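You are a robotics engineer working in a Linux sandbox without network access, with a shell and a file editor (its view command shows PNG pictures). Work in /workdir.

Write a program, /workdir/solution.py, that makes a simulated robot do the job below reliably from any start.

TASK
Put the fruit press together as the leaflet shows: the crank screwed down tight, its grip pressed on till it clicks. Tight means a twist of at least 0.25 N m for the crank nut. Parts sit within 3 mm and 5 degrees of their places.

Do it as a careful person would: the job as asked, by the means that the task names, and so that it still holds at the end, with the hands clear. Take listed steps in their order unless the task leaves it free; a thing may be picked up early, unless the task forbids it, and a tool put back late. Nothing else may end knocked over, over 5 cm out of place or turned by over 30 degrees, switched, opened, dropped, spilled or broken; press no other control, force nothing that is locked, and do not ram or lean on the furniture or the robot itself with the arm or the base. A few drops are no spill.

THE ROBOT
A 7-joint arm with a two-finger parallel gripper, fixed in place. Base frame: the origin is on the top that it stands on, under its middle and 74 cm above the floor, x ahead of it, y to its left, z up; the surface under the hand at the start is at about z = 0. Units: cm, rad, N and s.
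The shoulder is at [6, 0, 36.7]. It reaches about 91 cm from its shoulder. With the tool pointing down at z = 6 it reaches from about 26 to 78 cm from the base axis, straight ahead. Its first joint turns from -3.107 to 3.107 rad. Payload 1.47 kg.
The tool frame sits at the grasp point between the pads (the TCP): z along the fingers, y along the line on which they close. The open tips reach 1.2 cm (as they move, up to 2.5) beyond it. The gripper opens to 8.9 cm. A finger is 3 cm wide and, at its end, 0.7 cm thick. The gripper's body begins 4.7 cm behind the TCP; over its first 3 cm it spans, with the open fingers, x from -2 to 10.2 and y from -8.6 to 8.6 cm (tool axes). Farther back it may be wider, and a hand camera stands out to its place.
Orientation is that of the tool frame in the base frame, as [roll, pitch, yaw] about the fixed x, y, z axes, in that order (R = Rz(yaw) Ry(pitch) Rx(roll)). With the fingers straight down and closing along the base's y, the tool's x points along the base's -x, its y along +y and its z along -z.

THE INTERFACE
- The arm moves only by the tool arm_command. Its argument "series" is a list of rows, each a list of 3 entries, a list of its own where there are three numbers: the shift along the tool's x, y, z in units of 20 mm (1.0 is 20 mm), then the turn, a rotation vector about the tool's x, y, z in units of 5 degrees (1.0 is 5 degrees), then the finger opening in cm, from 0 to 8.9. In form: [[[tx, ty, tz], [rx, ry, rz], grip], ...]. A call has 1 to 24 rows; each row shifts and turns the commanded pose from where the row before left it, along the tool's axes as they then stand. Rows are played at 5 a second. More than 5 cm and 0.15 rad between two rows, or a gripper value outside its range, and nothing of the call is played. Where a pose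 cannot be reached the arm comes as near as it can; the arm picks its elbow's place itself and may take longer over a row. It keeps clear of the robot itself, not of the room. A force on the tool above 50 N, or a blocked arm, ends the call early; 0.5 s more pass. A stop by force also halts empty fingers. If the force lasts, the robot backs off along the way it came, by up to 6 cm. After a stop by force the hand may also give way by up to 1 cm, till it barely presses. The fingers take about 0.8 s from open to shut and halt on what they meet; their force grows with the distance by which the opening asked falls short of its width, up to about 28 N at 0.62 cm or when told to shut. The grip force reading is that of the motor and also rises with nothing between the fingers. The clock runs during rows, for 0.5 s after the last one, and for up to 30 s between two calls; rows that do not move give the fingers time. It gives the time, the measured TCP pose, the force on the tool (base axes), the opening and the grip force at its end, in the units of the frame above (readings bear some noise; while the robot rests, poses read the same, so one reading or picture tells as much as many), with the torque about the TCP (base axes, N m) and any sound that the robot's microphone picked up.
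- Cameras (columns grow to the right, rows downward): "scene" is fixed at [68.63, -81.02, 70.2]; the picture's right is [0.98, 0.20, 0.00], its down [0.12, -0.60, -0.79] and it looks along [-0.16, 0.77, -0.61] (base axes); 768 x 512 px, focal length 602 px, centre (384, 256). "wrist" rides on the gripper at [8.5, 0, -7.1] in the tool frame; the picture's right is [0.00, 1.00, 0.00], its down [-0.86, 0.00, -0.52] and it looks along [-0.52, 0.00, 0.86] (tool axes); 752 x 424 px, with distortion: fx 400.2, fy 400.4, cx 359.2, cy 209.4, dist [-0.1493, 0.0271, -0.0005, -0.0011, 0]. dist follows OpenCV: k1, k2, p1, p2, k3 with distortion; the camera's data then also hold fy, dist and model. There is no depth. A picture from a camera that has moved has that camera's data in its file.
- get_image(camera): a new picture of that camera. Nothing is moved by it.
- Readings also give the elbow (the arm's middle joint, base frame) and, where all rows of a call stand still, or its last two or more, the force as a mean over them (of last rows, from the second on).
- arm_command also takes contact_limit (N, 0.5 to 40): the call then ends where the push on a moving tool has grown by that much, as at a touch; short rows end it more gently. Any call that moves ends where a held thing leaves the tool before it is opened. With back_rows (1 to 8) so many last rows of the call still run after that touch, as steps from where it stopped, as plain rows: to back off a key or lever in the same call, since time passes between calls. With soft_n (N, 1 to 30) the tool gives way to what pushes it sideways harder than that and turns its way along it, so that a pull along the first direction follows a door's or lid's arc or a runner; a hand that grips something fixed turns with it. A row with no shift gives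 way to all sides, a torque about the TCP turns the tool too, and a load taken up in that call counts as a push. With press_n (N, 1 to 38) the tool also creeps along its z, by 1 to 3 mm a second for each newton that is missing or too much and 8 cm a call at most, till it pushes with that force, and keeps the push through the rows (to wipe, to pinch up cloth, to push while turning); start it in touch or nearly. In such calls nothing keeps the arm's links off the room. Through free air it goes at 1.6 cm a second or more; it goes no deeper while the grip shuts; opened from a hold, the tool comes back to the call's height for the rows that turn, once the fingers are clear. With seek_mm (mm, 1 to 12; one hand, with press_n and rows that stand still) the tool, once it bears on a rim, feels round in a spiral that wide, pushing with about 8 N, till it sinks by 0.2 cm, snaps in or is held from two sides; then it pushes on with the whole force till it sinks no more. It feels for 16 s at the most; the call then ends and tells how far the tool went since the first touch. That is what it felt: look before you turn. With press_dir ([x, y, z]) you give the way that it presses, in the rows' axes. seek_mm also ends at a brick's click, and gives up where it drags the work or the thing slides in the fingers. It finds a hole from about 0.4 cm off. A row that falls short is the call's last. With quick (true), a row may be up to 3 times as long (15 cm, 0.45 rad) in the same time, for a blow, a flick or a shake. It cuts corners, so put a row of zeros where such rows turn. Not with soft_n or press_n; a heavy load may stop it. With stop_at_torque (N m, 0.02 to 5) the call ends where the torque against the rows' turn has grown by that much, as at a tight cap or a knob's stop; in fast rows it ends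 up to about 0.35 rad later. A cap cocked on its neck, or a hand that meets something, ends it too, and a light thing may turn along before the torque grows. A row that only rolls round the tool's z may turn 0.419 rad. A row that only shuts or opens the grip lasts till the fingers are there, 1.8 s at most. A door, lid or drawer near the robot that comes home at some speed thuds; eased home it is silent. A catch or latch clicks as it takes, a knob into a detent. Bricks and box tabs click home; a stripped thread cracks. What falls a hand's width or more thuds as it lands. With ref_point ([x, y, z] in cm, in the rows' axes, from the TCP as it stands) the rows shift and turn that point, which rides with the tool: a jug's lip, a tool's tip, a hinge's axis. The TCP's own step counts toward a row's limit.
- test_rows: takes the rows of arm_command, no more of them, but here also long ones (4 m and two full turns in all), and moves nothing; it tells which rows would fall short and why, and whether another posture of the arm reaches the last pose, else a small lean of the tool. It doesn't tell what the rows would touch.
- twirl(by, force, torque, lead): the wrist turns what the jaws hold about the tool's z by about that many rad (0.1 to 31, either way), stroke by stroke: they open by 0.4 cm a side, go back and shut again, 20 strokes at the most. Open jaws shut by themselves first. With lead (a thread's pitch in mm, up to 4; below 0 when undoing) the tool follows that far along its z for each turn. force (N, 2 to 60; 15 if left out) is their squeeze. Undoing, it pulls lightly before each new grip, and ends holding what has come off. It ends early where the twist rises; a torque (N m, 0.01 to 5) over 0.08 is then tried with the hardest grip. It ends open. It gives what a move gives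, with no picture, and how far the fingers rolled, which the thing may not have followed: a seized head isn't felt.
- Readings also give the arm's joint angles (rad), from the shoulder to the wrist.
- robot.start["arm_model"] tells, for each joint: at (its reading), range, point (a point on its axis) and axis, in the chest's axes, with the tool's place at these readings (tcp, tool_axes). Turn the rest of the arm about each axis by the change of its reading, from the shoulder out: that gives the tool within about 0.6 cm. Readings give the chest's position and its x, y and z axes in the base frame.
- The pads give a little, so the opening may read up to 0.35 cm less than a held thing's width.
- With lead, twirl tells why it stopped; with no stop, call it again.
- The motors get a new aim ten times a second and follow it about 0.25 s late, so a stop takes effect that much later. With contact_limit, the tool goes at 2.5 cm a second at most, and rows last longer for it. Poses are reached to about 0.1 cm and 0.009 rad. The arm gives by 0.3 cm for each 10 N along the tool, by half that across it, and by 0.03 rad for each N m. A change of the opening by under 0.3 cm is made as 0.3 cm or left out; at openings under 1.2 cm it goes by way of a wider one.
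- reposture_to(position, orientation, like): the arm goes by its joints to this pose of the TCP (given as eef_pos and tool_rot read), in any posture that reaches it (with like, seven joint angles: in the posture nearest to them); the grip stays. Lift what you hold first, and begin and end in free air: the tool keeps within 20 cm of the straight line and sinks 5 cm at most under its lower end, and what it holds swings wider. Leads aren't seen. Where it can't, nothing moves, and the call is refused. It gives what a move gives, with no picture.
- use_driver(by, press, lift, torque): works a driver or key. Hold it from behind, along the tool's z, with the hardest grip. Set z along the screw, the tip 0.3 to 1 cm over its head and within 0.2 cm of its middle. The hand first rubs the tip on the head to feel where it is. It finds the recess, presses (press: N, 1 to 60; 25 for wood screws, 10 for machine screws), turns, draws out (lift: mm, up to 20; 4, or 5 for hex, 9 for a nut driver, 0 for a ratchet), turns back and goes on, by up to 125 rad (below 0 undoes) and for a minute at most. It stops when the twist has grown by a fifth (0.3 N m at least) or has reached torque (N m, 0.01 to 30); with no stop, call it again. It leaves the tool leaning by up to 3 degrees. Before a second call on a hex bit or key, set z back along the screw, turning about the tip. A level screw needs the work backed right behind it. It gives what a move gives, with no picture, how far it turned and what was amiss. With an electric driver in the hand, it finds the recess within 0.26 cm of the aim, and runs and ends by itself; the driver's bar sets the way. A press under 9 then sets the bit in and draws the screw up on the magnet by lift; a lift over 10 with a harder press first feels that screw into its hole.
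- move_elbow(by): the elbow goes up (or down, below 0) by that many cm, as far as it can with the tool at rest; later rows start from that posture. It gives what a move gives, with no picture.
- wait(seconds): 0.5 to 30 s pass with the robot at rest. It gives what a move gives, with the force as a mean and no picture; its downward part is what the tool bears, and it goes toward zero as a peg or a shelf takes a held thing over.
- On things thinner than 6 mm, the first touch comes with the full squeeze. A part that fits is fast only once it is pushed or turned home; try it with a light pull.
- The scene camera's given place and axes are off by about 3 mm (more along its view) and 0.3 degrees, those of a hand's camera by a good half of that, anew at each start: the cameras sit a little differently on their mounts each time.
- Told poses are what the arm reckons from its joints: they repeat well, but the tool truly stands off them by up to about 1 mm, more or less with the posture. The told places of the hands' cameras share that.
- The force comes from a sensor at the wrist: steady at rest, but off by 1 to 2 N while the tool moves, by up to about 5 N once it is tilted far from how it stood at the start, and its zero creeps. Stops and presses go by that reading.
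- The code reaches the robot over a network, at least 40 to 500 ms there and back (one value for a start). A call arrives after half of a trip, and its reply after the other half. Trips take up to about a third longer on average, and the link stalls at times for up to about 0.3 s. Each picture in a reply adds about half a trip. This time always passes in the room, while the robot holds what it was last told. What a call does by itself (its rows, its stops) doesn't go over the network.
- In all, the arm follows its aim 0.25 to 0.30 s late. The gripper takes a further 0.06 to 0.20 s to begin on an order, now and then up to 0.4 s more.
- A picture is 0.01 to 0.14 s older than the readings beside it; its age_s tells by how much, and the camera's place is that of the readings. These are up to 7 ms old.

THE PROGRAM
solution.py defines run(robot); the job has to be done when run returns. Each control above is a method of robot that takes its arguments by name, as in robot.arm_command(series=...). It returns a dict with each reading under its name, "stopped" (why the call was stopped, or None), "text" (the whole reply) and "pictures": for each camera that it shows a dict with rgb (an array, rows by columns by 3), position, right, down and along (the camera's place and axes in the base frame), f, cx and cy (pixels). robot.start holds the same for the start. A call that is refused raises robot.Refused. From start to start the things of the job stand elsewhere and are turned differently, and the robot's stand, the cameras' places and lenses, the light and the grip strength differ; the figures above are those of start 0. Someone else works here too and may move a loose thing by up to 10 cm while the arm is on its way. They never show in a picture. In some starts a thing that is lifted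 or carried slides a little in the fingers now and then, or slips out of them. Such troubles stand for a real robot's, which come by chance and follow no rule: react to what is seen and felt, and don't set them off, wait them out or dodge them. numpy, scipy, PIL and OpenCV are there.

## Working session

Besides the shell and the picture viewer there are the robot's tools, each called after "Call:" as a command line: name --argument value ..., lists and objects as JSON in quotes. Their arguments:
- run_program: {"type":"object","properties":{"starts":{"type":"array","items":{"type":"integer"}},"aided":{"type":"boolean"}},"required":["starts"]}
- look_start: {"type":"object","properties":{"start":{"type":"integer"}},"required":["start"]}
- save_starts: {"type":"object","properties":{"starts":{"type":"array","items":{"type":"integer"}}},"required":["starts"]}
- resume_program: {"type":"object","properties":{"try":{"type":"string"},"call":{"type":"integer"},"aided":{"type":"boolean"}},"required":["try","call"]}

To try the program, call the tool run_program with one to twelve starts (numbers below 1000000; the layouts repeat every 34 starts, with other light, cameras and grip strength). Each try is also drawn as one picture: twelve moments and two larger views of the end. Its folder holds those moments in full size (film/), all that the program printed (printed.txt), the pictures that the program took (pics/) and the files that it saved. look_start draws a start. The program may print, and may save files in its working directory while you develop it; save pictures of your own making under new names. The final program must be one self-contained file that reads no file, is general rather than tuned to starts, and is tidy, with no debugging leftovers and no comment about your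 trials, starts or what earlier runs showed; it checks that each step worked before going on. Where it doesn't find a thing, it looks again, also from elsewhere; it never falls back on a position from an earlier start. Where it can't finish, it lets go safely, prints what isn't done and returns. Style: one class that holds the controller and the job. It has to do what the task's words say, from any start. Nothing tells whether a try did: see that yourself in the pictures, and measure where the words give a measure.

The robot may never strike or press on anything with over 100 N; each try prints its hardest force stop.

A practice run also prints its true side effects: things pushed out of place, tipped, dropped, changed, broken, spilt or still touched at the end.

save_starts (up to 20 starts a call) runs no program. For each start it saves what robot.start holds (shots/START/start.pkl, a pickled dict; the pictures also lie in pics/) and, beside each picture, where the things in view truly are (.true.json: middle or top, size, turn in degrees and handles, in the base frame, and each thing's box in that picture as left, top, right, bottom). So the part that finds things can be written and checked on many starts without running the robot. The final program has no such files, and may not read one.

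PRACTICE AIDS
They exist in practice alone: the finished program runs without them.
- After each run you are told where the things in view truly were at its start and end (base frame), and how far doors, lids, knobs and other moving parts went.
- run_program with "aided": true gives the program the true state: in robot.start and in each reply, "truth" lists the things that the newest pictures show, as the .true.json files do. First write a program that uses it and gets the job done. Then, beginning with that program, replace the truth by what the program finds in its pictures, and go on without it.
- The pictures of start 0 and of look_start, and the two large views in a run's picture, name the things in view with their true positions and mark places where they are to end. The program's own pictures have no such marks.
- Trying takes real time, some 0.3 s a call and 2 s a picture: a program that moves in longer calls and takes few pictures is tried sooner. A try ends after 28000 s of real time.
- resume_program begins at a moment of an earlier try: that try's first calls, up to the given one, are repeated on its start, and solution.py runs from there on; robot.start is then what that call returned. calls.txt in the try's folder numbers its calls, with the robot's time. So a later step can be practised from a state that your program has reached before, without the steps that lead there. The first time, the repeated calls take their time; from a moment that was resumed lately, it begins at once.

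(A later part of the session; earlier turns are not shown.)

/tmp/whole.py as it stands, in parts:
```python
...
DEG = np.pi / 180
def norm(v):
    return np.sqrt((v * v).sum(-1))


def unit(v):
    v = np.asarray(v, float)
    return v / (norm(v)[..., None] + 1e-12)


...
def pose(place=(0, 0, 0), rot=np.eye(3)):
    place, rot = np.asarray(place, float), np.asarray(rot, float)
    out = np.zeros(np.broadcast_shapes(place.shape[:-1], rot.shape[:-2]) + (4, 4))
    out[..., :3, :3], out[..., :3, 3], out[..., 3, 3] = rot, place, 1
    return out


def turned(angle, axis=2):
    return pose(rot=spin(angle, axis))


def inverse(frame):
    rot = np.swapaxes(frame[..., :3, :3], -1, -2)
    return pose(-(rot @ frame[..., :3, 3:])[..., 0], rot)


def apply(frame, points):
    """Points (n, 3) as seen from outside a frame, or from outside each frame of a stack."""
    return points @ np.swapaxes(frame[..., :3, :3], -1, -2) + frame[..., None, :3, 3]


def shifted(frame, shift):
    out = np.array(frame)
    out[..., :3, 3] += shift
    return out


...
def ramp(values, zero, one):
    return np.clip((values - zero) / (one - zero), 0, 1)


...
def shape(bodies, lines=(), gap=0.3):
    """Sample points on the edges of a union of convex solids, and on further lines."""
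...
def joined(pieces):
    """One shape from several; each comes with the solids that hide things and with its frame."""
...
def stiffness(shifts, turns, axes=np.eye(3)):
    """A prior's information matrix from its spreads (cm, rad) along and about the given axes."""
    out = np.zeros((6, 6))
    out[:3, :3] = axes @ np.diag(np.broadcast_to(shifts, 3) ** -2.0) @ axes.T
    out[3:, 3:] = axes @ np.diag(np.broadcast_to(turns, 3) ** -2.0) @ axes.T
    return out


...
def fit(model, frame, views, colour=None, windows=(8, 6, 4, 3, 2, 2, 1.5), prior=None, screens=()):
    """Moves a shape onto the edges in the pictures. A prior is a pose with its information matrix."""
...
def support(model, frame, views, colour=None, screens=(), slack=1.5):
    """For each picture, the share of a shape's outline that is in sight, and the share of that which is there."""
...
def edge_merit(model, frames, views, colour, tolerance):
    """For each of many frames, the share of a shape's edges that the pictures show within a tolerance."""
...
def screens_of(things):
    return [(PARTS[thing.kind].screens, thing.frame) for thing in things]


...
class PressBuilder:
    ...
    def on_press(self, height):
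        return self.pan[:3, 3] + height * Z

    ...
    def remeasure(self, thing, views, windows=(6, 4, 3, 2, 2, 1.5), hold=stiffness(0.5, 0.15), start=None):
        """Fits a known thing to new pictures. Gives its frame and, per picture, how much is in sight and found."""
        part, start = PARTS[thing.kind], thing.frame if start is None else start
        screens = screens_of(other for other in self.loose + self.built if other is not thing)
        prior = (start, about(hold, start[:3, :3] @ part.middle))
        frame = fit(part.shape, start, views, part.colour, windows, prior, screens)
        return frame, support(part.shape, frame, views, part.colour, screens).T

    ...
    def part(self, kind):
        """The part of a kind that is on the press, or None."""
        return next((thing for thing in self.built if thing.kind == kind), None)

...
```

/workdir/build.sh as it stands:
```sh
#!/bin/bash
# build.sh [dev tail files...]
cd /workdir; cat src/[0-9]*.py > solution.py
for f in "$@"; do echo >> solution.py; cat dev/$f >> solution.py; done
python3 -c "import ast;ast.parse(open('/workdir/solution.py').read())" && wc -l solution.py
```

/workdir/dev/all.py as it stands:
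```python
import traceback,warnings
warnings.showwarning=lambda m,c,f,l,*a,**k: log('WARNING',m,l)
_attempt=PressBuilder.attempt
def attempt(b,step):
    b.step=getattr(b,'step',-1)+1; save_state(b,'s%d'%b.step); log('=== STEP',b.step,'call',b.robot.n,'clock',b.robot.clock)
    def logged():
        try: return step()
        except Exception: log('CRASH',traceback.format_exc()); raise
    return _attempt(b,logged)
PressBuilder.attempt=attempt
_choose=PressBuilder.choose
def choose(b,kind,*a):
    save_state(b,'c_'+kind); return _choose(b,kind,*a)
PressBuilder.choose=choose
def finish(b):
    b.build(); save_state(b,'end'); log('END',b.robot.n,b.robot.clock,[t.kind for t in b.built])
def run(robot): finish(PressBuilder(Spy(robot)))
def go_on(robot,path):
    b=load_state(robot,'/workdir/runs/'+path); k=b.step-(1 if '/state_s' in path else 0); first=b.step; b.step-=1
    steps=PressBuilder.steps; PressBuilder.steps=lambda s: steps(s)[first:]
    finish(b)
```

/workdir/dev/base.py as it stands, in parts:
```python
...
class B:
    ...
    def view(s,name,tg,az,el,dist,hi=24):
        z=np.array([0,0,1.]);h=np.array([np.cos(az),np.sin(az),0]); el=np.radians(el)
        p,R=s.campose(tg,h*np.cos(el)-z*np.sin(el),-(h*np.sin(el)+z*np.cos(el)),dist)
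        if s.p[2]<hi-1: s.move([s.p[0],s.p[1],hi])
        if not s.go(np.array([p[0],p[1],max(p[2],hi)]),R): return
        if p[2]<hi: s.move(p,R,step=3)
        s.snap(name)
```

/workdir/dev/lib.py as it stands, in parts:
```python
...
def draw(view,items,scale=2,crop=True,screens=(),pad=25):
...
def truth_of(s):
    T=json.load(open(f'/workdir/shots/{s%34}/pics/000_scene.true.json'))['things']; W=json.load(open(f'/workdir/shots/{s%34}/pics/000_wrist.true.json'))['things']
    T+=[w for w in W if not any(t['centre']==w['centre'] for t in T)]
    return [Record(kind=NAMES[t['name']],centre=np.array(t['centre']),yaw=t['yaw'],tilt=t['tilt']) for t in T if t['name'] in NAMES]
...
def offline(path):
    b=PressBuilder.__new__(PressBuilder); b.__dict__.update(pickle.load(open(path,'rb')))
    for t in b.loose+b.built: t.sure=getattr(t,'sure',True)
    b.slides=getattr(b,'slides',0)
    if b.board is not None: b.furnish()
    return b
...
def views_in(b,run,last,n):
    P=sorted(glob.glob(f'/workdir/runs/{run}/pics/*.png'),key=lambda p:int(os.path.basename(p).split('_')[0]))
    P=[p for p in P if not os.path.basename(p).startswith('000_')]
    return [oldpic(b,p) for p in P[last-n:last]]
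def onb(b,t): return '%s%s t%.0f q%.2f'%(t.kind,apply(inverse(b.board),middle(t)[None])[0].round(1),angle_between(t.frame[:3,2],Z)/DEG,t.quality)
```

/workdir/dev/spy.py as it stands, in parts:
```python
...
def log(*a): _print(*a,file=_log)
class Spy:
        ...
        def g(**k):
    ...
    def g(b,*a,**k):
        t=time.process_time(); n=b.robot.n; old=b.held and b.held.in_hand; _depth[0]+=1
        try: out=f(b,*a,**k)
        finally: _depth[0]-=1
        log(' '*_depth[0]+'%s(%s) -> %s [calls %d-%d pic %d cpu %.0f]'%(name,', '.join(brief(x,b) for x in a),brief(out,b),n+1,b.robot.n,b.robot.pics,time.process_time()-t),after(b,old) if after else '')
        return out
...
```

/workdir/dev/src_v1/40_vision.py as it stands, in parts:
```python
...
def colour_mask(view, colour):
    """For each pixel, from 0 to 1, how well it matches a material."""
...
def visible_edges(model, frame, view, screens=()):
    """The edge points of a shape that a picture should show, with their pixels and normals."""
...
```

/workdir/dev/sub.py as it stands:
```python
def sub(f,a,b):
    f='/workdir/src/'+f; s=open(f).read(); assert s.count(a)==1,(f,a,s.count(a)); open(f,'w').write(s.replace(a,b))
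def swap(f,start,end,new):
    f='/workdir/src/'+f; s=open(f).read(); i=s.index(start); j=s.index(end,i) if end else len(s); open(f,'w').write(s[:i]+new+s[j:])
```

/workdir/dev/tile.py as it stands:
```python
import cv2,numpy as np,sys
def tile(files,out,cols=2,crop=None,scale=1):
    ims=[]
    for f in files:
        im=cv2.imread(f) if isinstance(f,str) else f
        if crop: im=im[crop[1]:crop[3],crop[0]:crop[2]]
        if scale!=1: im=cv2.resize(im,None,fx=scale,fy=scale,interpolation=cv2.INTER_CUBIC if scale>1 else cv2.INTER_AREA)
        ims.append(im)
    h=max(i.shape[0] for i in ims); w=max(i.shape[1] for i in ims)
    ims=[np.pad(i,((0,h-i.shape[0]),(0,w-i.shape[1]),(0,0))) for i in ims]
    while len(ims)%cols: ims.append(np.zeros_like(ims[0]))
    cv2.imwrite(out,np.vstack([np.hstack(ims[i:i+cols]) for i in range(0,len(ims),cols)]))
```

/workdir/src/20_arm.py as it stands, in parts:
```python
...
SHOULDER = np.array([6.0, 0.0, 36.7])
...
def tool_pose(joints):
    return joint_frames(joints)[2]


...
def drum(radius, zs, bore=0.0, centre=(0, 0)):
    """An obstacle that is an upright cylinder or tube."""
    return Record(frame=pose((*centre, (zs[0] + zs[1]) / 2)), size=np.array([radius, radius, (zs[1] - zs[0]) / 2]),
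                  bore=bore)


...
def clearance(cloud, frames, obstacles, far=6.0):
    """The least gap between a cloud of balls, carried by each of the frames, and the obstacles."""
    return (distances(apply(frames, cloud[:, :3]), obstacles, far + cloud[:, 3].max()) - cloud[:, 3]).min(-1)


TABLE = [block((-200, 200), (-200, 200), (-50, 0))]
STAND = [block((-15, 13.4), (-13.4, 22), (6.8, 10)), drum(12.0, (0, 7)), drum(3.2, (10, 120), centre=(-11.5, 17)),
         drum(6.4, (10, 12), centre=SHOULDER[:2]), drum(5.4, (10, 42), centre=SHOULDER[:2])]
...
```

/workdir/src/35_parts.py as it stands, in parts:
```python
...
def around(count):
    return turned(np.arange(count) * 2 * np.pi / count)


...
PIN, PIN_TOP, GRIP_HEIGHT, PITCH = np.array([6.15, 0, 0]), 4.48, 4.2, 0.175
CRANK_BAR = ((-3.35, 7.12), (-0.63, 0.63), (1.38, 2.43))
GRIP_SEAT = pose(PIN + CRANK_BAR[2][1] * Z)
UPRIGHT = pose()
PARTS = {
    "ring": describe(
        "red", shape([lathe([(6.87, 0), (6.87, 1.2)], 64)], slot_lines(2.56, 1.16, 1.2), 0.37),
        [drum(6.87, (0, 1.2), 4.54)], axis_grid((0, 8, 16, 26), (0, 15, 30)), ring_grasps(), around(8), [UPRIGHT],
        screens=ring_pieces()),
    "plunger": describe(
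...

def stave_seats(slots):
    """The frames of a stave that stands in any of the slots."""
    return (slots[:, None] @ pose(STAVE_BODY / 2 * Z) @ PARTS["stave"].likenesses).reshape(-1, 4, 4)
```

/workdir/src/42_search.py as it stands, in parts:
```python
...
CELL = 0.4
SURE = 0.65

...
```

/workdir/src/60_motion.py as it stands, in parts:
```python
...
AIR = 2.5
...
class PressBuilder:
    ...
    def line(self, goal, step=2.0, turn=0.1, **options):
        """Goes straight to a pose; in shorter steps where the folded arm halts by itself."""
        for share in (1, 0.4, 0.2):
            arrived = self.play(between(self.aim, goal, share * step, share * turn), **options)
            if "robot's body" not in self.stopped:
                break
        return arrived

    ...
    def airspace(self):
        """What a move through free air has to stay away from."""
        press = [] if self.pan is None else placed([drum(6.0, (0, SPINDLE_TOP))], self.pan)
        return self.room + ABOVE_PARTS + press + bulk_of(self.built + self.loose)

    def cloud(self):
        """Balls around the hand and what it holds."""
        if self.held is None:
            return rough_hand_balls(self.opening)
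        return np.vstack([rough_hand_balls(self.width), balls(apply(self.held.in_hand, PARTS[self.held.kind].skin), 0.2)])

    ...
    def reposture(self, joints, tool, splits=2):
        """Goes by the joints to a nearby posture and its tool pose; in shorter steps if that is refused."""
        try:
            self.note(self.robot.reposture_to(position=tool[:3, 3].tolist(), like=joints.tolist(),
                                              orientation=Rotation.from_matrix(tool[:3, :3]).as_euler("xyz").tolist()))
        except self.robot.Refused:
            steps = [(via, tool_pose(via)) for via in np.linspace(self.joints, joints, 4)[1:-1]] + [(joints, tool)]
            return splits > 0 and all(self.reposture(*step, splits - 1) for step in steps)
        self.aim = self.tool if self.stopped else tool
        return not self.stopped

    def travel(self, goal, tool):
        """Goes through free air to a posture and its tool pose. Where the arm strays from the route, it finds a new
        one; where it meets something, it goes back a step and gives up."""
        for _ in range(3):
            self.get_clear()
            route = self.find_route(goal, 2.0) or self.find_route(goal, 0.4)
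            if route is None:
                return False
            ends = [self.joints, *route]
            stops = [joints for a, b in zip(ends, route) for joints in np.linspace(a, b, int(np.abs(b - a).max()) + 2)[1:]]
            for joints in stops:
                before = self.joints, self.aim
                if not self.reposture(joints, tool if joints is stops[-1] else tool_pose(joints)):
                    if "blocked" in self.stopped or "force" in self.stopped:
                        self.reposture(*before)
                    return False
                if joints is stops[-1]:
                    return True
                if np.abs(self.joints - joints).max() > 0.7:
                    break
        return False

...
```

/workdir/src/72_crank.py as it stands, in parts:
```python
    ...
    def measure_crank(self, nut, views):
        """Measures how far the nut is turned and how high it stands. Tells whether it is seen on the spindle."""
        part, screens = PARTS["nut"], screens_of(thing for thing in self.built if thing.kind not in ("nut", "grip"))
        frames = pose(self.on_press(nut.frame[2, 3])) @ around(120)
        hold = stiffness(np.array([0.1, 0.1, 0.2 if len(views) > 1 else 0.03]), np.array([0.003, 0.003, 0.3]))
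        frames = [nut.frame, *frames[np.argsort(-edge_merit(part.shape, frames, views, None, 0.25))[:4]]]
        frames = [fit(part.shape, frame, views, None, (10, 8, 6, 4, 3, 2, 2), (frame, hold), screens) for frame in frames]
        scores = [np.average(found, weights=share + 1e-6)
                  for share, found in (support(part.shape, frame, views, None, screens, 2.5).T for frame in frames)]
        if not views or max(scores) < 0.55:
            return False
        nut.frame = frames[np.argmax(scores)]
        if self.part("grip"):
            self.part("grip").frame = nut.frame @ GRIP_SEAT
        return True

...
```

```bash
cd /workdir && sed -n 60,199p src/40_vision.py
```

```text
    return view.maps[colour]


def look_up(view, image, points, outside=np.nan):
    """The values of an image where points of the room show in it."""
    pixels, depth = project(view, points)
    return np.where(in_picture(view, pixels, depth), sample(image, pixels), outside)


def hidden(points, eye, solids, frame):
    """Which points the solids, standing at frame, hide from the eye."""
    back = inverse(frame)
    points, eye = apply(back, points), apply(back, eye[None])[0]
    rays = eye - points
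    reach = norm(rays)
    rays = rays / reach[:, None]
    out = np.zeros(len(points), bool)
    for body in solids:
        offset = body.centre - points
        along = np.clip((offset * rays).sum(1), 0, reach)
        near = np.flatnonzero(~out & (norm(offset - rays * along[:, None]) < body.radius))
        if len(near):
            gaps = points[near] @ body.planes[:, :3].T + body.planes[:, 3] + 0.015
            rates = rays[near] @ body.planes[:, :3].T
            meets = -gaps / np.where(np.abs(rates) < 1e-9, 1e-9, rates)
            enter = np.where(rates <= -1e-9, meets, 0).max(1)
            leave = np.where(rates > -1e-9, meets, np.inf).min(1)
            out[near] = np.maximum(enter, 0) < np.minimum(leave, reach[near])
    return out


def visible_edges(model, frame, view, screens=()):
    """The edge points of a shape that a picture should show, with their pixels and normals."""
    eye = view.frame[:3, 3]
    sight = unit(apply(inverse(frame), eye[None]) - model.points)
    f1, f2 = (sight * model.n1).sum(1), (sight * model.n2).sum(1)
    contour = (f1 > 0) != (f2 > 0)
    index = np.flatnonzero(contour | (model.crease & (np.minimum(f1, f2) > 0.2)))
    points = apply(frame, model.points[index])
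    pixels, depth = project(view, points)
    shown = ~hidden(points, eye, model.solids, frame)
    whole = model.length[index][shown].sum()
    shown &= in_picture(view, pixels, depth)
    for solids, place in list(view.screens) + list(screens):
        if shown.any():
            shown[shown] = ~hidden(points[shown], eye, solids, place)
    index, points, pixels, depth = index[shown], points[shown], pixels[shown], depth[shown]
    along = project(view, points + 0.02 * model.tangents[index] @ frame[:3, :3].T)[0] - pixels
    normals = unit(along[:, ::-1] * [1, -1])
    outward = project(view, points + 0.02 * (model.n1 + model.n2)[index] @ frame[:3, :3].T)[0] - pixels
    normals *= np.where((normals * outward).sum(1) < 0, -1, 1)[:, None]
    return Record(index=index, points=points, pixels=pixels, normals=normals, contour=contour[index], depth=depth,
                  weight=np.minimum(norm(along) * 50 * model.length[index] / 4, 1.0),
                  share=model.length[index].sum() / max(whole, 1e-6))


def find_edges(view, edges, window, mask=None):
    """How far along its normal the picture's nearest clear edge lies from each point, and how clear it is."""
    steps = np.arange(-np.ceil(window) - 2, np.ceil(window) + 2.1)
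    line = edges.pixels[:, None] + steps[:, None] * edges.normals[:, None]
    side = edges.normals[:, None, ::-1] * [1, -1]
    light = sum(sample(view.light, line + k * side) for k in (-1.2, 0, 1.2)) / 3
    slope = norm((light[:, 2:] - light[:, :-2]) @ TONES) / 2
    middle = slope[:, 1:-1]
    peak = (middle >= slope[:, :-2]) & (middle > slope[:, 2:])
    contrast = (middle - view.grain) / (light[:, 2:-2].mean(2) + 0.03)
    clear = ramp(contrast, 0.006, 0.035) * peak
    merit = clear * (0.6 + 0.4 * ramp(contrast, 0, 0.15))
    if mask is not None:
        member = sample(mask, line)
        inner, outer = member[:, :-4], member[:, 4:]
        leaving = 0.3 + 0.3 * inner + 1.2 * np.maximum(inner - outer, 0) - 0.3 * np.maximum(outer - inner, 0)
        merit *= np.where(edges.contour[:, None], leaving, 0.3 + 0.7 * np.maximum(inner, outer))
    best = (merit * np.exp(-(steps[2:-2] / window) ** 2)).argmax(1)
    rows = np.arange(len(best))
    left, top, right = slope[rows, best], slope[rows, best + 1], slope[rows, best + 2]
    fine = np.clip(0.5 * (left - right) / np.minimum(left - 2 * top + right, -1e-9), -0.5, 0.5)
    return steps[2:-2][best] + fine, clear[rows, best]


def stiffness(shifts, turns, axes=np.eye(3)):
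    """A prior's information matrix from its spreads (cm, rad) along and about the given axes."""
    out = np.zeros((6, 6))
    out[:3, :3] = axes @ np.diag(np.broadcast_to(shifts, 3) ** -2.0) @ axes.T
    out[3:, 3:] = axes @ np.diag(np.broadcast_to(turns, 3) ** -2.0) @ axes.T
    return out


def about(information, lever):
    """An information matrix for a point at a lever from a frame's origin, restated for the origin."""
    carry = np.eye(6)
    carry[:3, 3:] = np.cross(np.eye(3), lever).T
    return carry.T @ information @ carry


def fit(model, frame, views, colour=None, windows=(8, 6, 4, 3, 2, 2, 1.5), prior=None, screens=()):
    """Moves a shape onto the edges in the pictures. A prior is a pose with its information matrix."""
    anchor, hold = prior or (frame, stiffness(3.0, 1.0))
    for window in windows:
        rows, offsets, weights = [np.zeros((0, 6))], [np.zeros(0)], [np.zeros(0)]
        for view in views:
            edges = visible_edges(model, frame, view, screens)
            if len(edges.index) < 4:
                continue
            offset, clear = find_edges(view, edges, window, colour and colour_mask(view, colour))
            moved = project(view, edges.points + 0.01 * np.eye(3)[:, None])[0] - edges.pixels
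            gradient = (moved * edges.normals).sum(2).T * 100
            rows.append(np.hstack([gradient, np.cross(edges.points - frame[:3, 3], gradient)]))
            offsets.append(offset)
            weights.append(clear * edges.weight * np.where(edges.contour, 1, 0.6))
        rows, offsets, weights = np.concatenate(rows), np.concatenate(offsets), np.concatenate(weights)
        step, away = np.zeros(6), difference(frame, anchor)
        damping = stiffness(0.1 * window, 0.04 * window)
        for scale in (window, 0.5 * window, 0.35 * window):
            robust = weights / (1 + ((offsets - rows @ step) / scale) ** 2) ** 2 / max(0.3 * window, 0.7) ** 2
            information = rows.T @ (rows * robust[:, None]) + hold
            step = np.linalg.solve(information + damping, rows.T @ (robust * offsets) - hold @ away)
        frame = nudged(frame, step)
    return frame


def support(model, frame, views, colour=None, screens=(), slack=1.5):
    """For each picture, the share of a shape's outline that is in sight, and the share of that which is there."""
    out = []
    for view in views:
        edges = visible_edges(model, frame, view, screens)
        if len(edges.index) < 4:
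            out.append((0.0, 0.0))
            continue
        offset, clear = find_edges(view, edges, 2.0)
        found = np.minimum(2 * clear, 1) * np.clip(2 - np.abs(offset) / slack * 1.5, 0, 1)
        if colour:
            mask = colour_mask(view, colour)
            inner, outer = (sample(mask, edges.pixels + k * edges.normals) for k in (-2.5, 2.5))
            found *= np.clip(2 * np.where(edges.contour, inner, np.maximum(inner, outer)), 0, 1)
        weight = edges.weight * np.where(edges.contour, 1, 0.2)
        out.append((edges.share, (found * weight).sum() / (weight.sum() + 1e-9)))
    return np.array(out).reshape(-1, 2)
```

```bash
cd /workdir && python3 - <<'E'
exec(open('/workdir/dev/sub.py').read())
swap('72_crank.py','        part, screens = PARTS["nut"], screens_of','        if self.part("grip"):','''        model = CRANK if self.part("grip") else PARTS["nut"].shape
        screens = screens_of(thing for thing in self.built if thing.kind not in ("nut", "grip"))
        frames = pose(self.on_press(nut.frame[2, 3])) @ around(120)
        hold = stiffness(np.array([0.1, 0.1, 0.2 if len(views) > 1 else 0.03]), np.array([0.003, 0.003, 0.3]))
        frames = [nut.frame, *frames[np.argsort(-edge_merit(model, frames, views, None, 0.25))[:4]]]
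        frames = [fit(model, frame, views, None, (10, 8, 6, 4, 3, 2, 2), (frame, hold), screens) for frame in frames]
        scores = [np.average(found, weights=share + 1e-6)
                  for share, found in (support(model, frame, views, None, screens, 2.5).T for frame in frames)]
        if not views or max(scores) < 0.55:
            return False
        nut.frame = frames[np.argmax(np.array(scores) + 0.08 * np.eye(len(scores))[0])]
''')
sub('35_parts.py','''}


def stave_seats''','''}
CRANK = joined([(PARTS[kind].shape, PARTS[kind].screens, frame) for kind, frame in (("nut", UPRIGHT), ("grip", GRIP_SEAT))])


def stave_seats''')
E
ls runs/038_start18/*.pkl | tail -5
cat > dev/t25.py <<'E'
exec(open('/workdir/dev/lib.py').read())
for run in ['038_start%d'%k for k in range(18,26)]:
    b=offline(glob.glob(f'/workdir/runs/{run}/state_s11_*.pkl')[0])
    last=[l for l in open(f'/workdir/runs/{run}/log.txt') if l.startswith('screw_down')][-1]
    n=int(last.split('pic ')[1].split()[0])
    views=views_in(b,run,n,2)
    nut=b.part('nut'); screens = screens_of(thing for thing in b.built if thing.kind not in ("nut", "grip"))
    out=[]
    for model in (PARTS['nut'].shape,CRANK):
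      for flip in (0,np.pi):
        f=nut.frame@turned(flip); hold = stiffness(np.array([0.1, 0.1, 0.2]), np.array([0.003, 0.003, 0.3]))
        f=fit(model,f,views,None,(10,8,6,4,3,2,2),(f,hold),screens); s,fo=support(model,f,views,None,screens,2.5).T
        out.append('%.2f(%.2f)'%(np.average(fo,weights=s+1e-6),s.sum()))
    o=b.measure_crank(nut,views); f=inverse(b.pan)@nut.frame
    print(run,out,o,f[:3,3],np.arctan2(f[1,0],f[0,0])/DEG)
E
python3 dev/t25.py
```

```text
runs/038_start18/state_s5_776.pkl
runs/038_start18/state_s6_827.pkl
runs/038_start18/state_s7_857.pkl
runs/038_start18/state_s8_895.pkl
runs/038_start18/state_s9_1074.pkl
038_start18 ['0.66(2.00)', '0.70(2.00)', '0.67(2.00)', '0.88(2.00)'] True [ 0.027 -0.028 19.869] -8.466303936032894
038_start19 ['0.85(1.80)', '0.60(1.90)', '0.94(1.85)', '0.58(1.80)'] True [-0.129 -0.017 19.814] -151.9500019116042
038_start20 ['0.83(2.00)', '0.68(1.84)', '0.92(1.92)', '0.59(1.81)'] True [ 0.06   0.015 19.887] -11.965628755012567
038_start21 ['0.81(2.00)', '0.70(1.91)', '0.95(1.96)', '0.68(1.79)'] True [-0.047 -0.041 19.889] -137.68355193839778
038_start22 ['0.79(2.00)', '0.61(1.86)', '0.92(2.00)', '0.55(1.77)'] True [-0.008  0.019 19.938] 73.72514997518549
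038_start23 ['0.76(2.00)', '0.70(2.00)', '0.90(2.00)', '0.67(2.00)'] True [ 0.036  0.043 19.92 ] -4.859791320204976
038_start24 ['0.86(1.84)', '0.66(2.00)', '0.93(1.75)', '0.53(1.98)'] True [-0.024  0.045 19.916] 89.68352564081032
038_start25 ['0.83(2.00)', '0.65(2.00)', '0.94(1.95)', '0.55(1.94)'] True [-0.006 -0.058 19.854] 1.4581701408872034
```

```bash
cd /workdir && ls runs/038_start20 | grep -v pkl; grep -h "seen_in\|^ *press_on\|^ *inspect" runs/038_start2[0-3]/log.txt | tail -5 | cut -c1-200; cat > dev/t26.py <<'E'
exec(open('/workdir/dev/lib.py').read())
for run in ['038_start%d'%k for k in range(18,26)]:
    b=offline(glob.glob(f'/workdir/runs/{run}/state_s11_*.pkl')[0])
    last=[l for l in open(f'/workdir/runs/{run}/log.txt') if l.startswith('screw_down')][-1]
    n=int(last.split('pic ')[1].split()[0])
    views=views_in(b,run,n,2)
    nut=b.part('nut'); b.measure_crank(nut,views)
    fn,_=b.remeasure(nut,views,hold=stiffness(0.2,0.02)); g=b.part('grip'); 
    fg=fit(PARTS['grip'].shape,g.frame,views,None,(6,4,3,2,2),(g.frame,stiffness(0.2,0.02)),screens_of([nut]))
    print(run,(inverse(b.pan)@fn)[:3,3],(inverse(fn)@fg)[:3,3])
E
python3 dev/t26.py
```

```text
calls.txt
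film
film.png
log.txt
pics
printed.txt
solution.py
inspect([19.02 -0.76  1.27], 12, 25, 2) -> None [calls 817-824 pic 151 cpu 0] 
inspect([ 41.12 -24.75   1.26], 12, 25, 2) -> None [calls 857-864 pic 159 cpu 0] 
inspect([50.67 -7.41 24.65], 12, 25, 2) -> None [calls 910-915 pic 167 cpu 1] 
press_on(grip[ 6.15  0.43 24.56] t0 q0.84, [50.69 -7.5  26.66], 38) -> None [calls 916-930 pic 167 cpu 0] 
inspect([50.69 -7.51 24.56], 12, 25, 2) -> None [calls 940-946 pic 171 cpu 0] 
038_start18 [ 0.003  0.012 19.81 ] [6.194 0.011 2.508]
038_start19 [-0.099 -0.021 19.77 ] [6.159 0.026 2.567]
038_start20 [ 0.05   0.029 19.797] [6.143 0.048 2.558]
038_start21 [-0.038 -0.018 19.861] [ 6.155 -0.047  2.478]
038_start22 [-0.041  0.004 19.914] [6.18  0.036 2.487]
038_start23 [ 0.033  0.066 19.915] [ 6.193 -0.001  2.434]
038_start24 [-0.054  0.019 19.882] [6.188 0.033 2.515]
038_start25 [-0.047 -0.036 19.828] [6.202 0.061 2.629]
```

```bash
cd /workdir && python3 - <<'E'
exec(open('/workdir/dev/sub.py').read())
sub('35_parts.py','GRIP_SEAT = pose(PIN + CRANK_BAR[2][1] * Z)','GRIP_SEAT = pose(PIN + 2.5 * Z)')
sub('20_arm.py','drum(3.2, (10, 120), centre=(-11.5, 17))','drum(6.0, (10, 120), centre=(-11.5, 17))')
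sub('60_motion.py','''            steps = [(via, tool_pose(via)) for via in np.linspace(self.joints, joints, 4)[1:-1]] + [(joints, tool)]
''','''            self.stopped = "refused"
            steps = [(via, tool_pose(via)) for via in np.linspace(self.joints, joints, 4)[1:-1]] + [(joints, tool)]
''')
sub('60_motion.py','''    def travel(self, goal, tool):''','''    def unfold(self):
        """Stretches the arm a little; moves by the joints are refused where it is folded up or near its stand."""
        outward = (self.tool[:3, 3] - SHOULDER) * [1, 1, 0]
        goal = shifted(self.aim, 7 * unit(outward) + 2 * Z)
        if norm(outward) < 45 and clearance(self.cloud(), goal, self.airspace()) > AIR - 1:
            self.line(goal, 1.0, contact_limit=10)

    def travel(self, goal, tool):''')
sub('60_motion.py','''                        self.reposture(*before)
''','''                        self.reposture(*before)
                    if self.stopped == "refused":
                        self.unfold()
''')
E
sed -n 1,40p runs/038_start19/log.txt | grep -v refused | cut -c1-200; cat > /tmp/t.py <<'E'
exec(open('/workdir/dev/lib.py').read())
b=offline(glob.glob('/workdir/runs/038_start19/state_s2_*.pkl')[0])
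for t in b.loose: print(onb(b,t),t.sure)
print(b.unseen)
for t in truth_of(19): print(t.kind,apply(inverse(b.board),t.centre[None])[0],t.tilt)
E
python3 /tmp/t.py
```

```text
=== STEP 0 call 0 clock 0
put_aside() -> None [calls 1-0 pic 0 cpu 0] 
   posture off 5 [ 0.5   1.11 -1.7   1.6  -0.56  0.98 -2.24] [ 0.35  0.55 -1.07  1.54 -1.26  1.41 -1.96]
=== STEP 1 call 38 clock 64.9
put_aside() -> None [calls 39-38 pic 8 cpu 0] 
inspect([ 32.   -58.07   1.99], 27, 38, 3) -> None [calls 39-46 pic 11 cpu 8] 
inspect([ 47.04 -28.09   2.99], 15, 32, 3) -> None [calls 47-61 pic 14 cpu 4] 
inspect([34.08 -4.07  1.99], 29, 38, 4) -> None [calls 62-72 pic 18 cpu 7] 
=== STEP 2 call 72 clock 130.1
put_aside() -> None [calls 73-72 pic 18 cpu 0] 
 inspect([ 51.54 -26.72   5.25], 12, 25, 2) -> None [calls 73-79 pic 20 cpu 0] 
 plan_transfer(stave[-3.35 21.53  5.32] t0 q0.91, arr) -> plan(stave g129 w1.0 c1.4 tilt 20/20 open 3.2/3.2) [calls 80-79 pic 20 cpu 0] 
  sight(stave[-3.35 21.53  5.32] t0 q0.91) -> [-0.   -0.01 -0.  ] [calls 83-83 pic 21 cpu 0] 
  close_on(arr, 1.00) -> True [calls 84-86 pic 21 cpu 0] 
  measure_held() -> True [calls 89-89 pic 22 cpu 0] q0.89 w0.99 moved [ 0.08  0.05 -0.01] [-0.17  1.31  0.29]
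 take(plan(stave g129 w1.0 c1.4 tilt 20/20 open 3.2/3.2)) -> True [calls 80-89 pic 22 cpu 0] 
  measure_held(rec) -> True [calls 92-91 pic 23 cpu 0] q0.87 w0.99 moved [ 0.  0. -0.] [-0.  0.  0.]
   press [0.04 0.09 0.03] share 0.92 found 0.99
  measure_held(rec) -> True [calls 95-94 pic 24 cpu 0] q0.89 w0.99 moved [0. 0. 0.] [-0. -0.  0.]
   press [ 0.06  0.07 -0.01] share 0.80 found 1.00
 bring_over(arr, 2.30) -> visit(tilt 19 open 3.3) [calls 90-94 pic 24 cpu 0] 
  sink(arr, 0.70, 3.00, 0.10) -> True [calls 97-97 pic 24 cpu 0] at [-3.75  3.96 10.92] F [ 1.1 -1.3  0.6]
  sink(arr, -0.35, 7.00, 0.12) -> True [calls 98-98 pic 24 cpu 0] at [-3.73  3.94 10.27] F [ 1.  -2.1 -0.5]
 insert(arr, 1.50) -> True [calls 95-98 pic 24 cpu 0] at [-3.73  3.94 10.27] F [ 1.  -2.1 -0.5]
 let_go(3.34) -> stave[-3.73  3.94 10.27] t0 q1.00 [calls 99-100 pic 24 cpu 0] 
   seen_in True 1 [-0.01  0.04  0.01] [0.02 0.41 0.27] q0.74
 confirm(stave[-3.87  3.87 10.17] t0 q0.74, arr) -> True [calls 101-101 pic 25 cpu 0] 
fit_part(stave, arr, 1.50) -> True [calls 73-101 pic 25 cpu 1] 
 inspect([36.09  4.15  3.43], 12, 25, 2) -> None [calls 102-109 pic 27 cpu 1] 
 plan_transfer(stave[-34.25   6.06   3.36] t108 q0.90, arr) -> plan(stave g83 w3.3 c4.1 tilt 22/50 open 5.5/5.5) [calls 110-109 pic 27 cpu 1] 
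   TRAVEL FAILED 115 [-0.76  0.19  1.44  2.79  0.98 -0.55 -0.78] [-1.2   0.66  1.96  2.88  1.75 -0.95 -1.06] 
 take(plan(stave g83 w3.3 c4.1 tilt 22/50 open 5.5/5.5)) -> False [calls 110-115 pic 27 cpu 0] 
 put_aside() -> None [calls 116-115 pic 27 cpu 0] 
 inspect([42.49 -4.23  3.35], 12, 25, 2) -> None [calls 116-122 pic 29 cpu 0] 
 plan_transfer(stave[-25.94  12.38   3.58] t90 q0.91, arr) -> plan(stave g86 w3.3 c4.6 tilt 40/50 open 5.5/5.5) [calls 123-122 pic 29 cpu 1] 
  sight(stave[-25.94  12.38   3.58] t90 q0.91) -> [-0.13  0.08  0.01] [calls 128-128 pic 30 cpu 0] 
  close_on(arr, 3.30) -> True [calls 129-131 pic 30 cpu 0] 
ring[ 21.7 -15.4   1.8] t9 q0.89 True
plunger[44.  12.4  6.8] t17 q0.89 True
spacer[ 39.7 -10.    3.1] t1 q0.93 True
nut[13.9  9.3  2.6] t91 q0.77 True
stave[46.2 16.6  0.7] t89 q0.72 True
stave[47.4 16.7  3.8] t59 q0.66 True
stave[-3.4 21.5  5.3] t1 q0.91 True
washer[-17.3 -11.8   1.6] t1 q0.94 True
grip[-14.   -3.4   2.4] t83 q0.81 True
stave[-18.9  -1.6   1.8] t90 q0.93 True
stave[-26.   12.3   3.6] t89 q0.90 True
stave[-34.2   6.    3.4] t108 q0.83 True
stave[-43.4  12.6   1.1] t89 q0.83 True
stave[-23.5   9.4   1.9] t90 q0.83 True
{'ring': 0, 'plunger': 0, 'spacer': 0, 'nut': 0, 'washer': 0, 'grip': 0, 'stave': 0}
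stave [-43.287  12.398   1.307] 90
stave [-23.482   9.326   1.907] 90
stave [-34.177   5.911   3.507] 72
stave [-25.986  12.323   3.607] 90
stave [-30.367  -1.284   1.907] 90
stave [-18.866  -1.667   1.907] 90
stave [-32.27    0.714   2.707] 87
stave [-3.4   21.455  5.307] 0
ring [ 21.554 -15.509   1.707] 9
plunger [43.914 12.323  6.707] 18
spacer [ 39.646 -10.083   2.907] 0
washer [-17.252 -11.865   1.807] 0
nut [13.718  9.28   2.707] 90
grip [-13.964  -3.46    2.607] 82
```

```bash
cd /workdir && sed -i 's/^SURE = 0.65/SURE = 0.78/' src/42_search.py && grep -n "STEP 7" -A42 runs/038_start21/log.txt | grep -v refused | cut -c1-190; grep -h "^ *seen_in" -A1 runs/03[78]*/log.txt | grep -B1 "confirm(washer" | grep seen_in | cut -c1-100
```

```text
269:=== STEP 7 call 607 clock 993.0
270-put_aside() -> None [calls 608-607 pic 120 cpu 0] 
271- inspect([20.8  -9.06  1.83], 12, 25, 2) -> None [calls 608-620 pic 122 cpu 1] 
272- put_aside() -> None [calls 621-620 pic 122 cpu 0] 
273-  inspect([20.76 -9.1   1.95], 17, 31, 3) -> None [calls 621-629 pic 125 cpu 1] 
274- search(washer) -> None [calls 621-629 pic 125 cpu 1] 
275- inspect([20.81 -9.03  1.85], 12, 25, 2) -> None [calls 630-635 pic 127 cpu 1] 
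276- plan_transfer(washer[-20.87  -9.12   1.9 ] t2 q0.80, arr) -> plan(washer g3 w3.4 c1.7 tilt 11/10 open 5.6/5.6) [calls 636-635 pic 127 cpu 3] 
277-  sight(washer[-20.87  -9.12   1.9 ] t2 q0.80) -> [-0.07  0.03 -0.08] [calls 640-640 pic 128 cpu 0] 
278-  close_on(arr, 3.40) -> True [calls 641-643 pic 128 cpu 0] 
279-  measure_held() -> True [calls 646-646 pic 129 cpu 0] q0.91 w3.39 moved [0.06 0.07 0.1 ] [-0.64 -0.16 -0.15]
280- take(plan(washer g3 w3.4 c1.7 tilt 11/10 open 5.6/5.6)) -> True [calls 636-646 pic 129 cpu 0] 
282-  measure_held(rec) -> True [calls 654-653 pic 130 cpu 0] q0.82 w3.39 moved [0. 0. 0.] [-0.  0.  0.]
283-   press [-0.04  0.05 -0.05] share 0.84 found 0.90
284-  measure_held(rec) -> True [calls 657-656 pic 131 cpu 0] q0.81 w3.39 moved [0. 0. 0.] [-0.  0.  0.]
285-   press [-0.02  0.02 -0.04] share 0.79 found 0.90
286- bring_over(arr, 2.60) -> visit(tilt 10 open 5.7) [calls 647-656 pic 131 cpu 1] 
287-  sink(arr, 1.00, 3.00, 0.10) -> True [calls 659-659 pic 131 cpu 0] at [ 0.02  0.03 20.11] F [ 0.6 -1.5 -0.6]
288-  sink(arr, -0.19, 7.00, 0.12) -> True [calls 660-660 pic 131 cpu 0] at [ 0.01  0.03 18.98] F [-2.1 -1.8  3.8]
289- insert(arr, 1.80) -> True [calls 657-660 pic 131 cpu 0] at [ 0.01  0.03 18.98] F [-2.1 -1.8  3.8]
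290- let_go(5.74) -> washer[ 0.01  0.03 19.38] t0 q1.00 [calls 661-662 pic 131 cpu 0] 
291-   seen_in False 1 [ 0.07 -0.08 -0.18] [-0.73 -0.23 -0.  ] q0.46
292-   seen_in False 2 [-0.01 -0.12  0.02] [ 0.17 -0.82 -0.08] q0.32
293- confirm(washer[-0.11  0.05 19.42] t1 q0.32, arr) -> False [calls 663-670 pic 134 cpu 0] 
294- put_aside() -> None [calls 671-670 pic 134 cpu 0] 
295- inspect([ 30.04 -29.84  19.42], 12, 25, 3) -> None [calls 671-681 pic 137 cpu 1] 
296-fit_part(washer, arr, 1.80) -> True [calls 608-681 pic 137 cpu 7] 
297-=== STEP 8 call 681 clock 1102.9
298-put_aside() -> None [calls 682-681 pic 137 cpu 0] 
299- inspect([ 31.93 -57.37   2.72], 12, 25, 2) -> None [calls 682-686 pic 139 cpu 1] 
300- plan_transfer(nut[27.4   1.94  2.71] t89 q0.71, arr) -> plan(nut g41 w1.1 c4.4 tilt 6/90 open 3.2/3.2) [calls 687-686 pic 139 cpu 2] 
301-  sight(nut[27.4   1.94  2.71] t89 q0.71) -> [-0.02 -0.03 -0.03] [calls 692-692 pic 140 cpu 0] 
302-  close_on(arr, 1.05) -> True [calls 693-695 pic 140 cpu 0] 
303-  measure_held() -> True [calls 698-698 pic 141 cpu 1] q0.74 w1.08 moved [ 0.04  0.13 -0.01] [ 0.96 -2.51 -0.44]
304- take(plan(nut g41 w1.1 c4.4 tilt 6/90 open 3.2/3.2)) -> True [calls 687-698 pic 141 cpu 1] 
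305-  measure_held(rec) -> True [calls 704-703 pic 142 cpu 0] q0.66 w1.08 moved [-0.09  0.01  0.13] [ 0.32  2.49 -0.02]
306-   press [-0.06  0.05  0.01] share 0.15 found 0.89
307-  measure_held(rec) -> True [calls 707-706 pic 143 cpu 0] q0.67 w1.08 moved [-0.  0.  0.] [ 0. -0. -0.]
308-   press [-0.05  0.11 -0.01] share 0.28 found 0.89
309- bring_over(arr, 0.80) -> visit(tilt 91 open 3.5) [calls 699-706 pic 143 cpu 2] 
310-  sink(arr, -0.50, 3.00, 0.08) -> True [calls 710-710 pic 143 cpu 0] at [ 0.11  0.01 20.94] F [ 1.3 -5.  -4.2]
311- start_thread(arr, False) -> True [calls 707-714 pic 143 cpu 0] 
   seen_in True 1 [ 0.16  0.02 -0.2 ] [ 0.52 -0.79  0.01] q0.59
   seen_in True 1 [-0.1   0.06 -0.12] [ 0.35  0.74 -0.04] q0.88
   seen_in True 1 [-0.17  0.04 -0.19] [ 0.59  0.62 -0.01] q0.74
   seen_in True 1 [ 0.09  0.01 -0.11] [ 0.56 -0.25 -0.15] q0.90
   seen_in True 1 [-0.14 -0.09 -0.11] [0.03 1.01 0.05] q0.78
   seen_in True 1 [-0.17 -0.09 -0.14] [-0.27  0.38 -0.05] q0.88
   seen_in True 2 [-0.1   0.08  0.03] [ 0.54  0.56 -0.13] q0.56
   seen_in True 1 [-0.07  0.04 -0.11] [ 0.02  1.1  -0.01] q0.82
   seen_in True 1 [ 0.06 -0.04 -0.06] [-0.62 -0.07 -0.  ] q0.68
   seen_in True 1 [-0.18  0.07 -0.17] [-0.05  1.02  0.05] q0.79
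   seen_in False 2 [-0.01 -0.12  0.02] [ 0.17 -0.82 -0.08] q0.32
   seen_in True 2 [-0.09 -0.01  0.09] [ 0.47  0.91 -0.11] q0.74
   seen_in True 1 [-0.09  0.08 -0.12] [ 0.96  0.6  -0.01] q0.90
   seen_in True 1 [-0.05  0.07 -0.2 ] [ 0.89  0.65 -0.06] q0.94
   seen_in True 1 [-0.13  0.02 -0.07] [ 0.41 -0.31 -0.06] q0.72
```

```bash
cd /workdir && sed -n 1,60p src/40_vision.py; cat > /tmp/t.py <<'E'
exec(open('/workdir/dev/lib.py').read())
run='038_start21'
b=offline(glob.glob(f'/workdir/runs/{run}/state_s8_*.pkl')[0])
w=b.part('washer'); ims=[]
vs=views_in(b,run,134,3)
for v in vs:
    ims.append(draw(v,[(PARTS['washer'].shape,w.frame)],4,pad=30))
    e=visible_edges(PARTS['washer'].shape,w.frame,v); lo=np.maximum((e.pixels.min(0)-30),0).astype(int); hi=(e.pixels.max(0)+30).astype(int)
    m=(colour_mask(v,'brass')*255).astype(np.uint8)[lo[1]:hi[1],lo[0]:hi[0]]
    ims.append(cv2.cvtColor(cv2.resize(m,None,fx=4,fy=4),cv2.COLOR_GRAY2BGR))
    print(support(PARTS['washer'].shape,w.frame,[v],'brass'),support(PARTS['washer'].shape,w.frame,[v],None))
print(b.whites)
H=max(i.shape[0] for i in ims); W=max(i.shape[1] for i in ims)
ims=[np.pad(i,((0,H-i.shape[0]),(0,W-i.shape[1]),(0,0))) for i in ims]
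cv2.imwrite('/workdir/dev/a.png',cv2.resize(np.vstack([np.hstack(ims[0::2]),np.hstack(ims[1::2])]),None,fx=.6,fy=.6))
E
python3 /tmp/t.py
```

```text
# ------------------------------------------------------------------------------------------------ pictures

TONES = np.array([[1 / 3, 1.4, 0], [1 / 3, -1.4, 1.4], [1 / 3, 0, -1.4]], np.float32)


def project(view, points):
    """Pixels and depths of points in a picture."""
    local = (points - view.frame[:3, 3]) @ view.frame[:3, :3]
    depth = local[..., 2]
    near = np.maximum(depth, 0.5)
    x, y = np.clip(local[..., 0] / near, -3, 3), np.clip(local[..., 1] / near, -3, 3)
    k1, k2, p1, p2, k3 = view.dist
    r2 = x * x + y * y
    radial = 1 + r2 * (k1 + r2 * (k2 + r2 * k3))
    u = x * radial + 2 * p1 * x * y + p2 * (r2 + 2 * x * x)
    v = y * radial + p1 * (r2 + 2 * y * y) + 2 * p2 * x * y
    return np.stack([u * view.focal[0] + view.centre[0], v * view.focal[1] + view.centre[1]], -1), depth


def in_picture(view, pixels, depth, border=3):
    height, width = view.rgb.shape[:2]
    u, v = pixels[..., 0], pixels[..., 1]
    return (depth > 1) & (u > border) & (v > border) & (u < width - 1 - border) & (v < height - 1 - border)


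def sample(image, pixels):
    """Bilinear values of an image at an array of pixels of any shape."""
    flat = pixels.reshape(-1, 2).astype(np.float32)
    count = len(flat)
    flat = np.concatenate([flat, np.zeros((-count % 1024 or 1024, 2), np.float32)]).reshape(-1, 1024, 2)
    values = cv2.remap(image, flat, None, cv2.INTER_LINEAR, borderMode=cv2.BORDER_REPLICATE)
    return values.reshape((-1,) + image.shape[2:])[:count].reshape(pixels.shape[:-1] + image.shape[2:])


def make_view(picture):
    """A picture with its camera. White is the colour of the board, screens are solids that hide things."""
    rot = Rotation.from_matrix(np.array([picture["right"], picture["down"], picture["along"]]).T).as_matrix()
    rgb = np.asarray(picture["rgb"])
    light = cv2.GaussianBlur(rgb.astype(np.float32) / 255, (0, 0), 0.7)
    bright = light[light.min(2) > np.percentile(light.min(2), 80)]
    grain = np.median(norm((light[::4, 2:] - light[::4, :-2]) @ TONES)) / 2
    return Record(rgb=rgb, light=light, grain=grain, frame=pose(picture["position"], rot), white=np.median(bright, 0),
                  focal=np.array([picture["f"], picture.get("fy", picture["f"])]),
                  centre=np.array([picture["cx"], picture["cy"]]) - 0.5,
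                  dist=np.asarray(picture.get("dist", np.zeros(5)), float), maps={}, screens=[])


def colour_mask(view, colour):
    """For each pixel, from 0 to 1, how well it matches a material."""
    if colour not in view.maps:
        logs = np.log(cv2.GaussianBlur(view.light, (0, 0), 0.8) / view.white + np.float32(0.015))
        red, yellow, level = logs[..., 0] - logs[..., 1], logs[..., 1] - logs[..., 2], logs.max(2)
        terms = {"red": lambda: [ramp(red, 0.2, 0.32), ramp(red - 2 * yellow, 0.1, 0.3)],
                 "oak": lambda: [ramp(yellow, 0.2, 0.27), ramp(red - 0.4 * yellow, -0.03, 0.03), ramp(red - yellow, 0.1, 0.02)],
                 "brass": lambda: [ramp(yellow, 0.2, 0.32), ramp(red - 0.45 * yellow, 0.03, -0.03)],
                 "brown": lambda: [ramp(red, 0.14, 0.2), ramp(red - yellow, 0, 0.05), ramp(red - 2.5 * yellow, 0.22, 0.1),
                                   ramp(level, -0.2, -0.35)],
                 "iron": lambda: [ramp(level, -0.5, -0.75), ramp(red + yellow, 0.16, 0.08)]}
        view.maps[colour] = np.minimum.reduce(terms[colour]()).astype(np.float32)
    return view.maps[colour]
[[0.947 0.344]] [[0.947 0.497]]
[[0.954 0.04 ]] [[0.954 0.515]]
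[[0.944 0.396]] [[0.944 0.604]]
{'wrist': array([0.762, 0.729, 0.681], dtype=float32), 'scene': array([0.751, 0.695, 0.646], dtype=float32)}
```

View /workdir/dev/a.png

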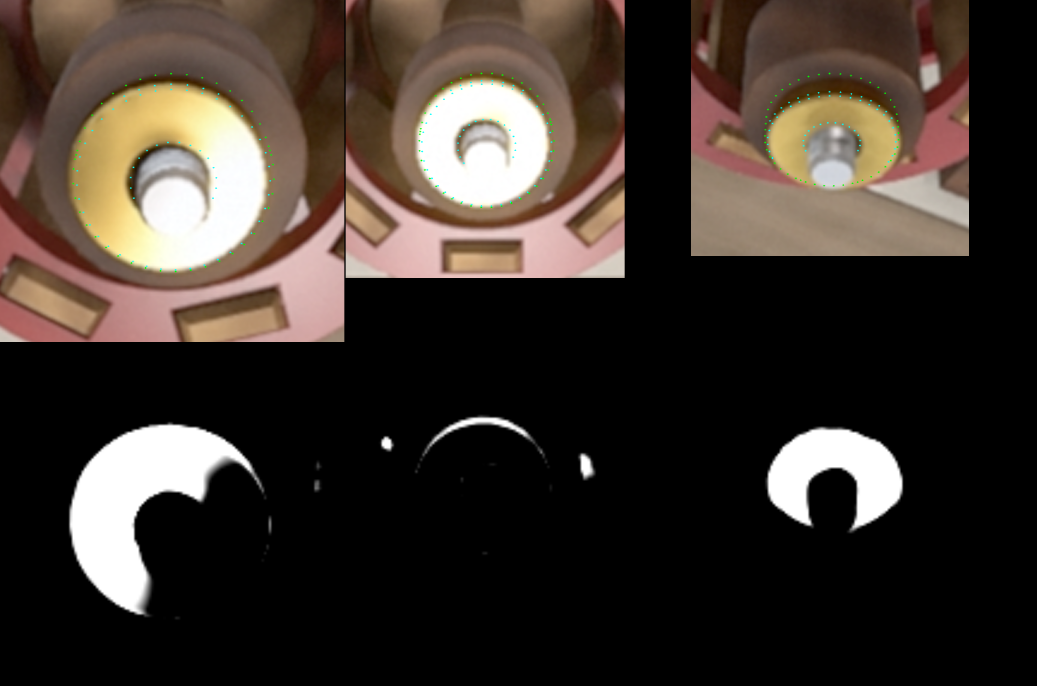

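```bash
cd /workdir && python3 - <<'E'
exec(open('/workdir/dev/sub.py').read())
sub('40_vision.py','''        view.maps[colour] = np.minimum.reduce(terms[colour]()).astype(np.float32)
''','''        glare = 0.5 * ramp(view.light[..., :2].min(2), 0.93, 0.97) * (colour == "brass")
        view.maps[colour] = np.maximum(np.minimum.reduce(terms[colour]()), glare).astype(np.float32)
''')
sub('40_vision.py','how well it matches a material."""','how well it matches a material. Brass may glare white."""')
E
python3 /tmp/t.py; python3 - <<'E'
exec(open('/workdir/dev/lib.py').read())
for p in sorted(glob.glob('/workdir/runs/03[678]_*/state_s2_*.pkl')):
    print(p.split('/')[-2][4:],offline(p).whites['wrist'].round(2),end='; ')
E
cat dev/t16.py
```

```text
[[0.947 0.436]] [[0.947 0.497]]
[[0.954 0.442]] [[0.954 0.515]]
[[0.944 0.396]] [[0.944 0.604]]
{'wrist': array([0.762, 0.729, 0.681], dtype=float32), 'scene': array([0.751, 0.695, 0.646], dtype=float32)}
start10 [0.78 0.73 0.63]; start12 [0.68 0.64 0.56]; start13 [0.76 0.76 0.7 ]; start14 [0.69 0.66 0.61]; start17 [0.76 0.77 0.78]; start4 [0.75 0.76 0.72]; start7 [0.73 0.67 0.6 ]; start9 [0.74 0.73 0.66]; start18 [0.82 0.78 0.72]; start19 [0.74 0.71 0.65]; start20 [0.71 0.66 0.6 ]; start21 [0.76 0.73 0.68]; start22 [0.67 0.62 0.53]; start23 [0.78 0.73 0.66]; start24 [0.7  0.68 0.61]; start25 [0.77 0.77 0.71]; exec(open('/workdir/dev/lib.py').read())
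kind=sys.argv[1]; N=int(sys.argv[2]); rng=np.random.default_rng(1); part=PARTS[kind]
step={'stave':3,'ring':4,'plunger':5,'spacer':6,'washer':7,'nut':8,'grip':9}[kind]
B=[offline(glob.glob(f'/workdir/runs/029_start{s}/state_s{step}_*.pkl')[0]) for s in (0,1,2,3,5,6)]
def stance(v):
    if v=='lying': return {'grip':part.stances[-1],'spacer':pose(2.38*Z,spin(np.pi/2,0)),'plunger':pose(4.2*Z,spin(104.5*DEG,0))}[kind]
    if v=='over': return pose({'ring':1.2,'plunger':11.2,'grip':4.2}[kind]*Z,spin(np.pi,0))
    return part.stances[rng.integers(len(part.stances))] if kind=='nut' else part.stances[0]
v=sys.argv[3] if len(sys.argv)>3 else ''
res=[]; t0=time.time()
while len(res)<N:
    b=B[len(res)%6]; b.loose=[]; b.furnish()
    x,y=rng.uniform(-48,48),rng.uniform(-22,23)
    edge=max(abs(x)-42,abs(y-2.5)-16)
    f=b.board@pose((x,y,(BOARD_TOP if edge<0 else 0)+.02))@turned(rng.uniform(0,7))@stance(v)
    pts=apply(f,np.vstack([part.skin,part.core]))
    if abs(edge)<1.5 or distances(pts,b.room+bulk_of(b.built)).min()<-.05: continue
    t=new_thing(kind,f); b.loose=[t]
    seats={'grip':lambda:b.part('nut').frame@GRIP_SEAT@around(24),'stave':lambda:b.pan@stave_seats(PAN_SLOTS[5:6]),'ring':lambda:b.pan@pose(RING_SEAT*Z)@around(8),
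      'nut':lambda:b.pan@pose(SPINDLE_TOP*Z)@around(24)}.get(kind,lambda:b.pan@pose({'plunger':PAN_FLOOR,'spacer':SPACER_SEAT,'washer':WASHER_SEAT}[kind]*Z)@around(24))()
    r='direct' if b.plan_transfer(t,seats) else 'away' if any(b.plan_transfer(t,p) for p,_ in b.resting_places(t)) else 'slide' if b.plan_slide(t) else 'NONE'
    res.append(r)
    if r in('slide','NONE'): print(r,len(res)%6,np.round([x,y]),'base',middle(t)[:2].round(),'r %.0f'%norm((middle(t)-SHOULDER)[:2]),'gap %.1f'%distances(pts+.3*Z,b.room[1:]).min(),flush=True)
print(kind,v,{k:res.count(k) for k in set(res)},round(time.time()-t0))
```

```bash
cd /workdir && timeout 500 python3 dev/t16.py stave 40 2>&1 | tail -8; ./build.sh spy.py all.py
```

```text
slide 4 [-44.   2.] base [32. 54.] r 60 gap 0.3
slide 4 [-11.   1.] base [31. 21.] r 33 gap 0.3
stave  {'direct': 16, 'slide': 2, 'away': 22} 79
2554 solution.py
```

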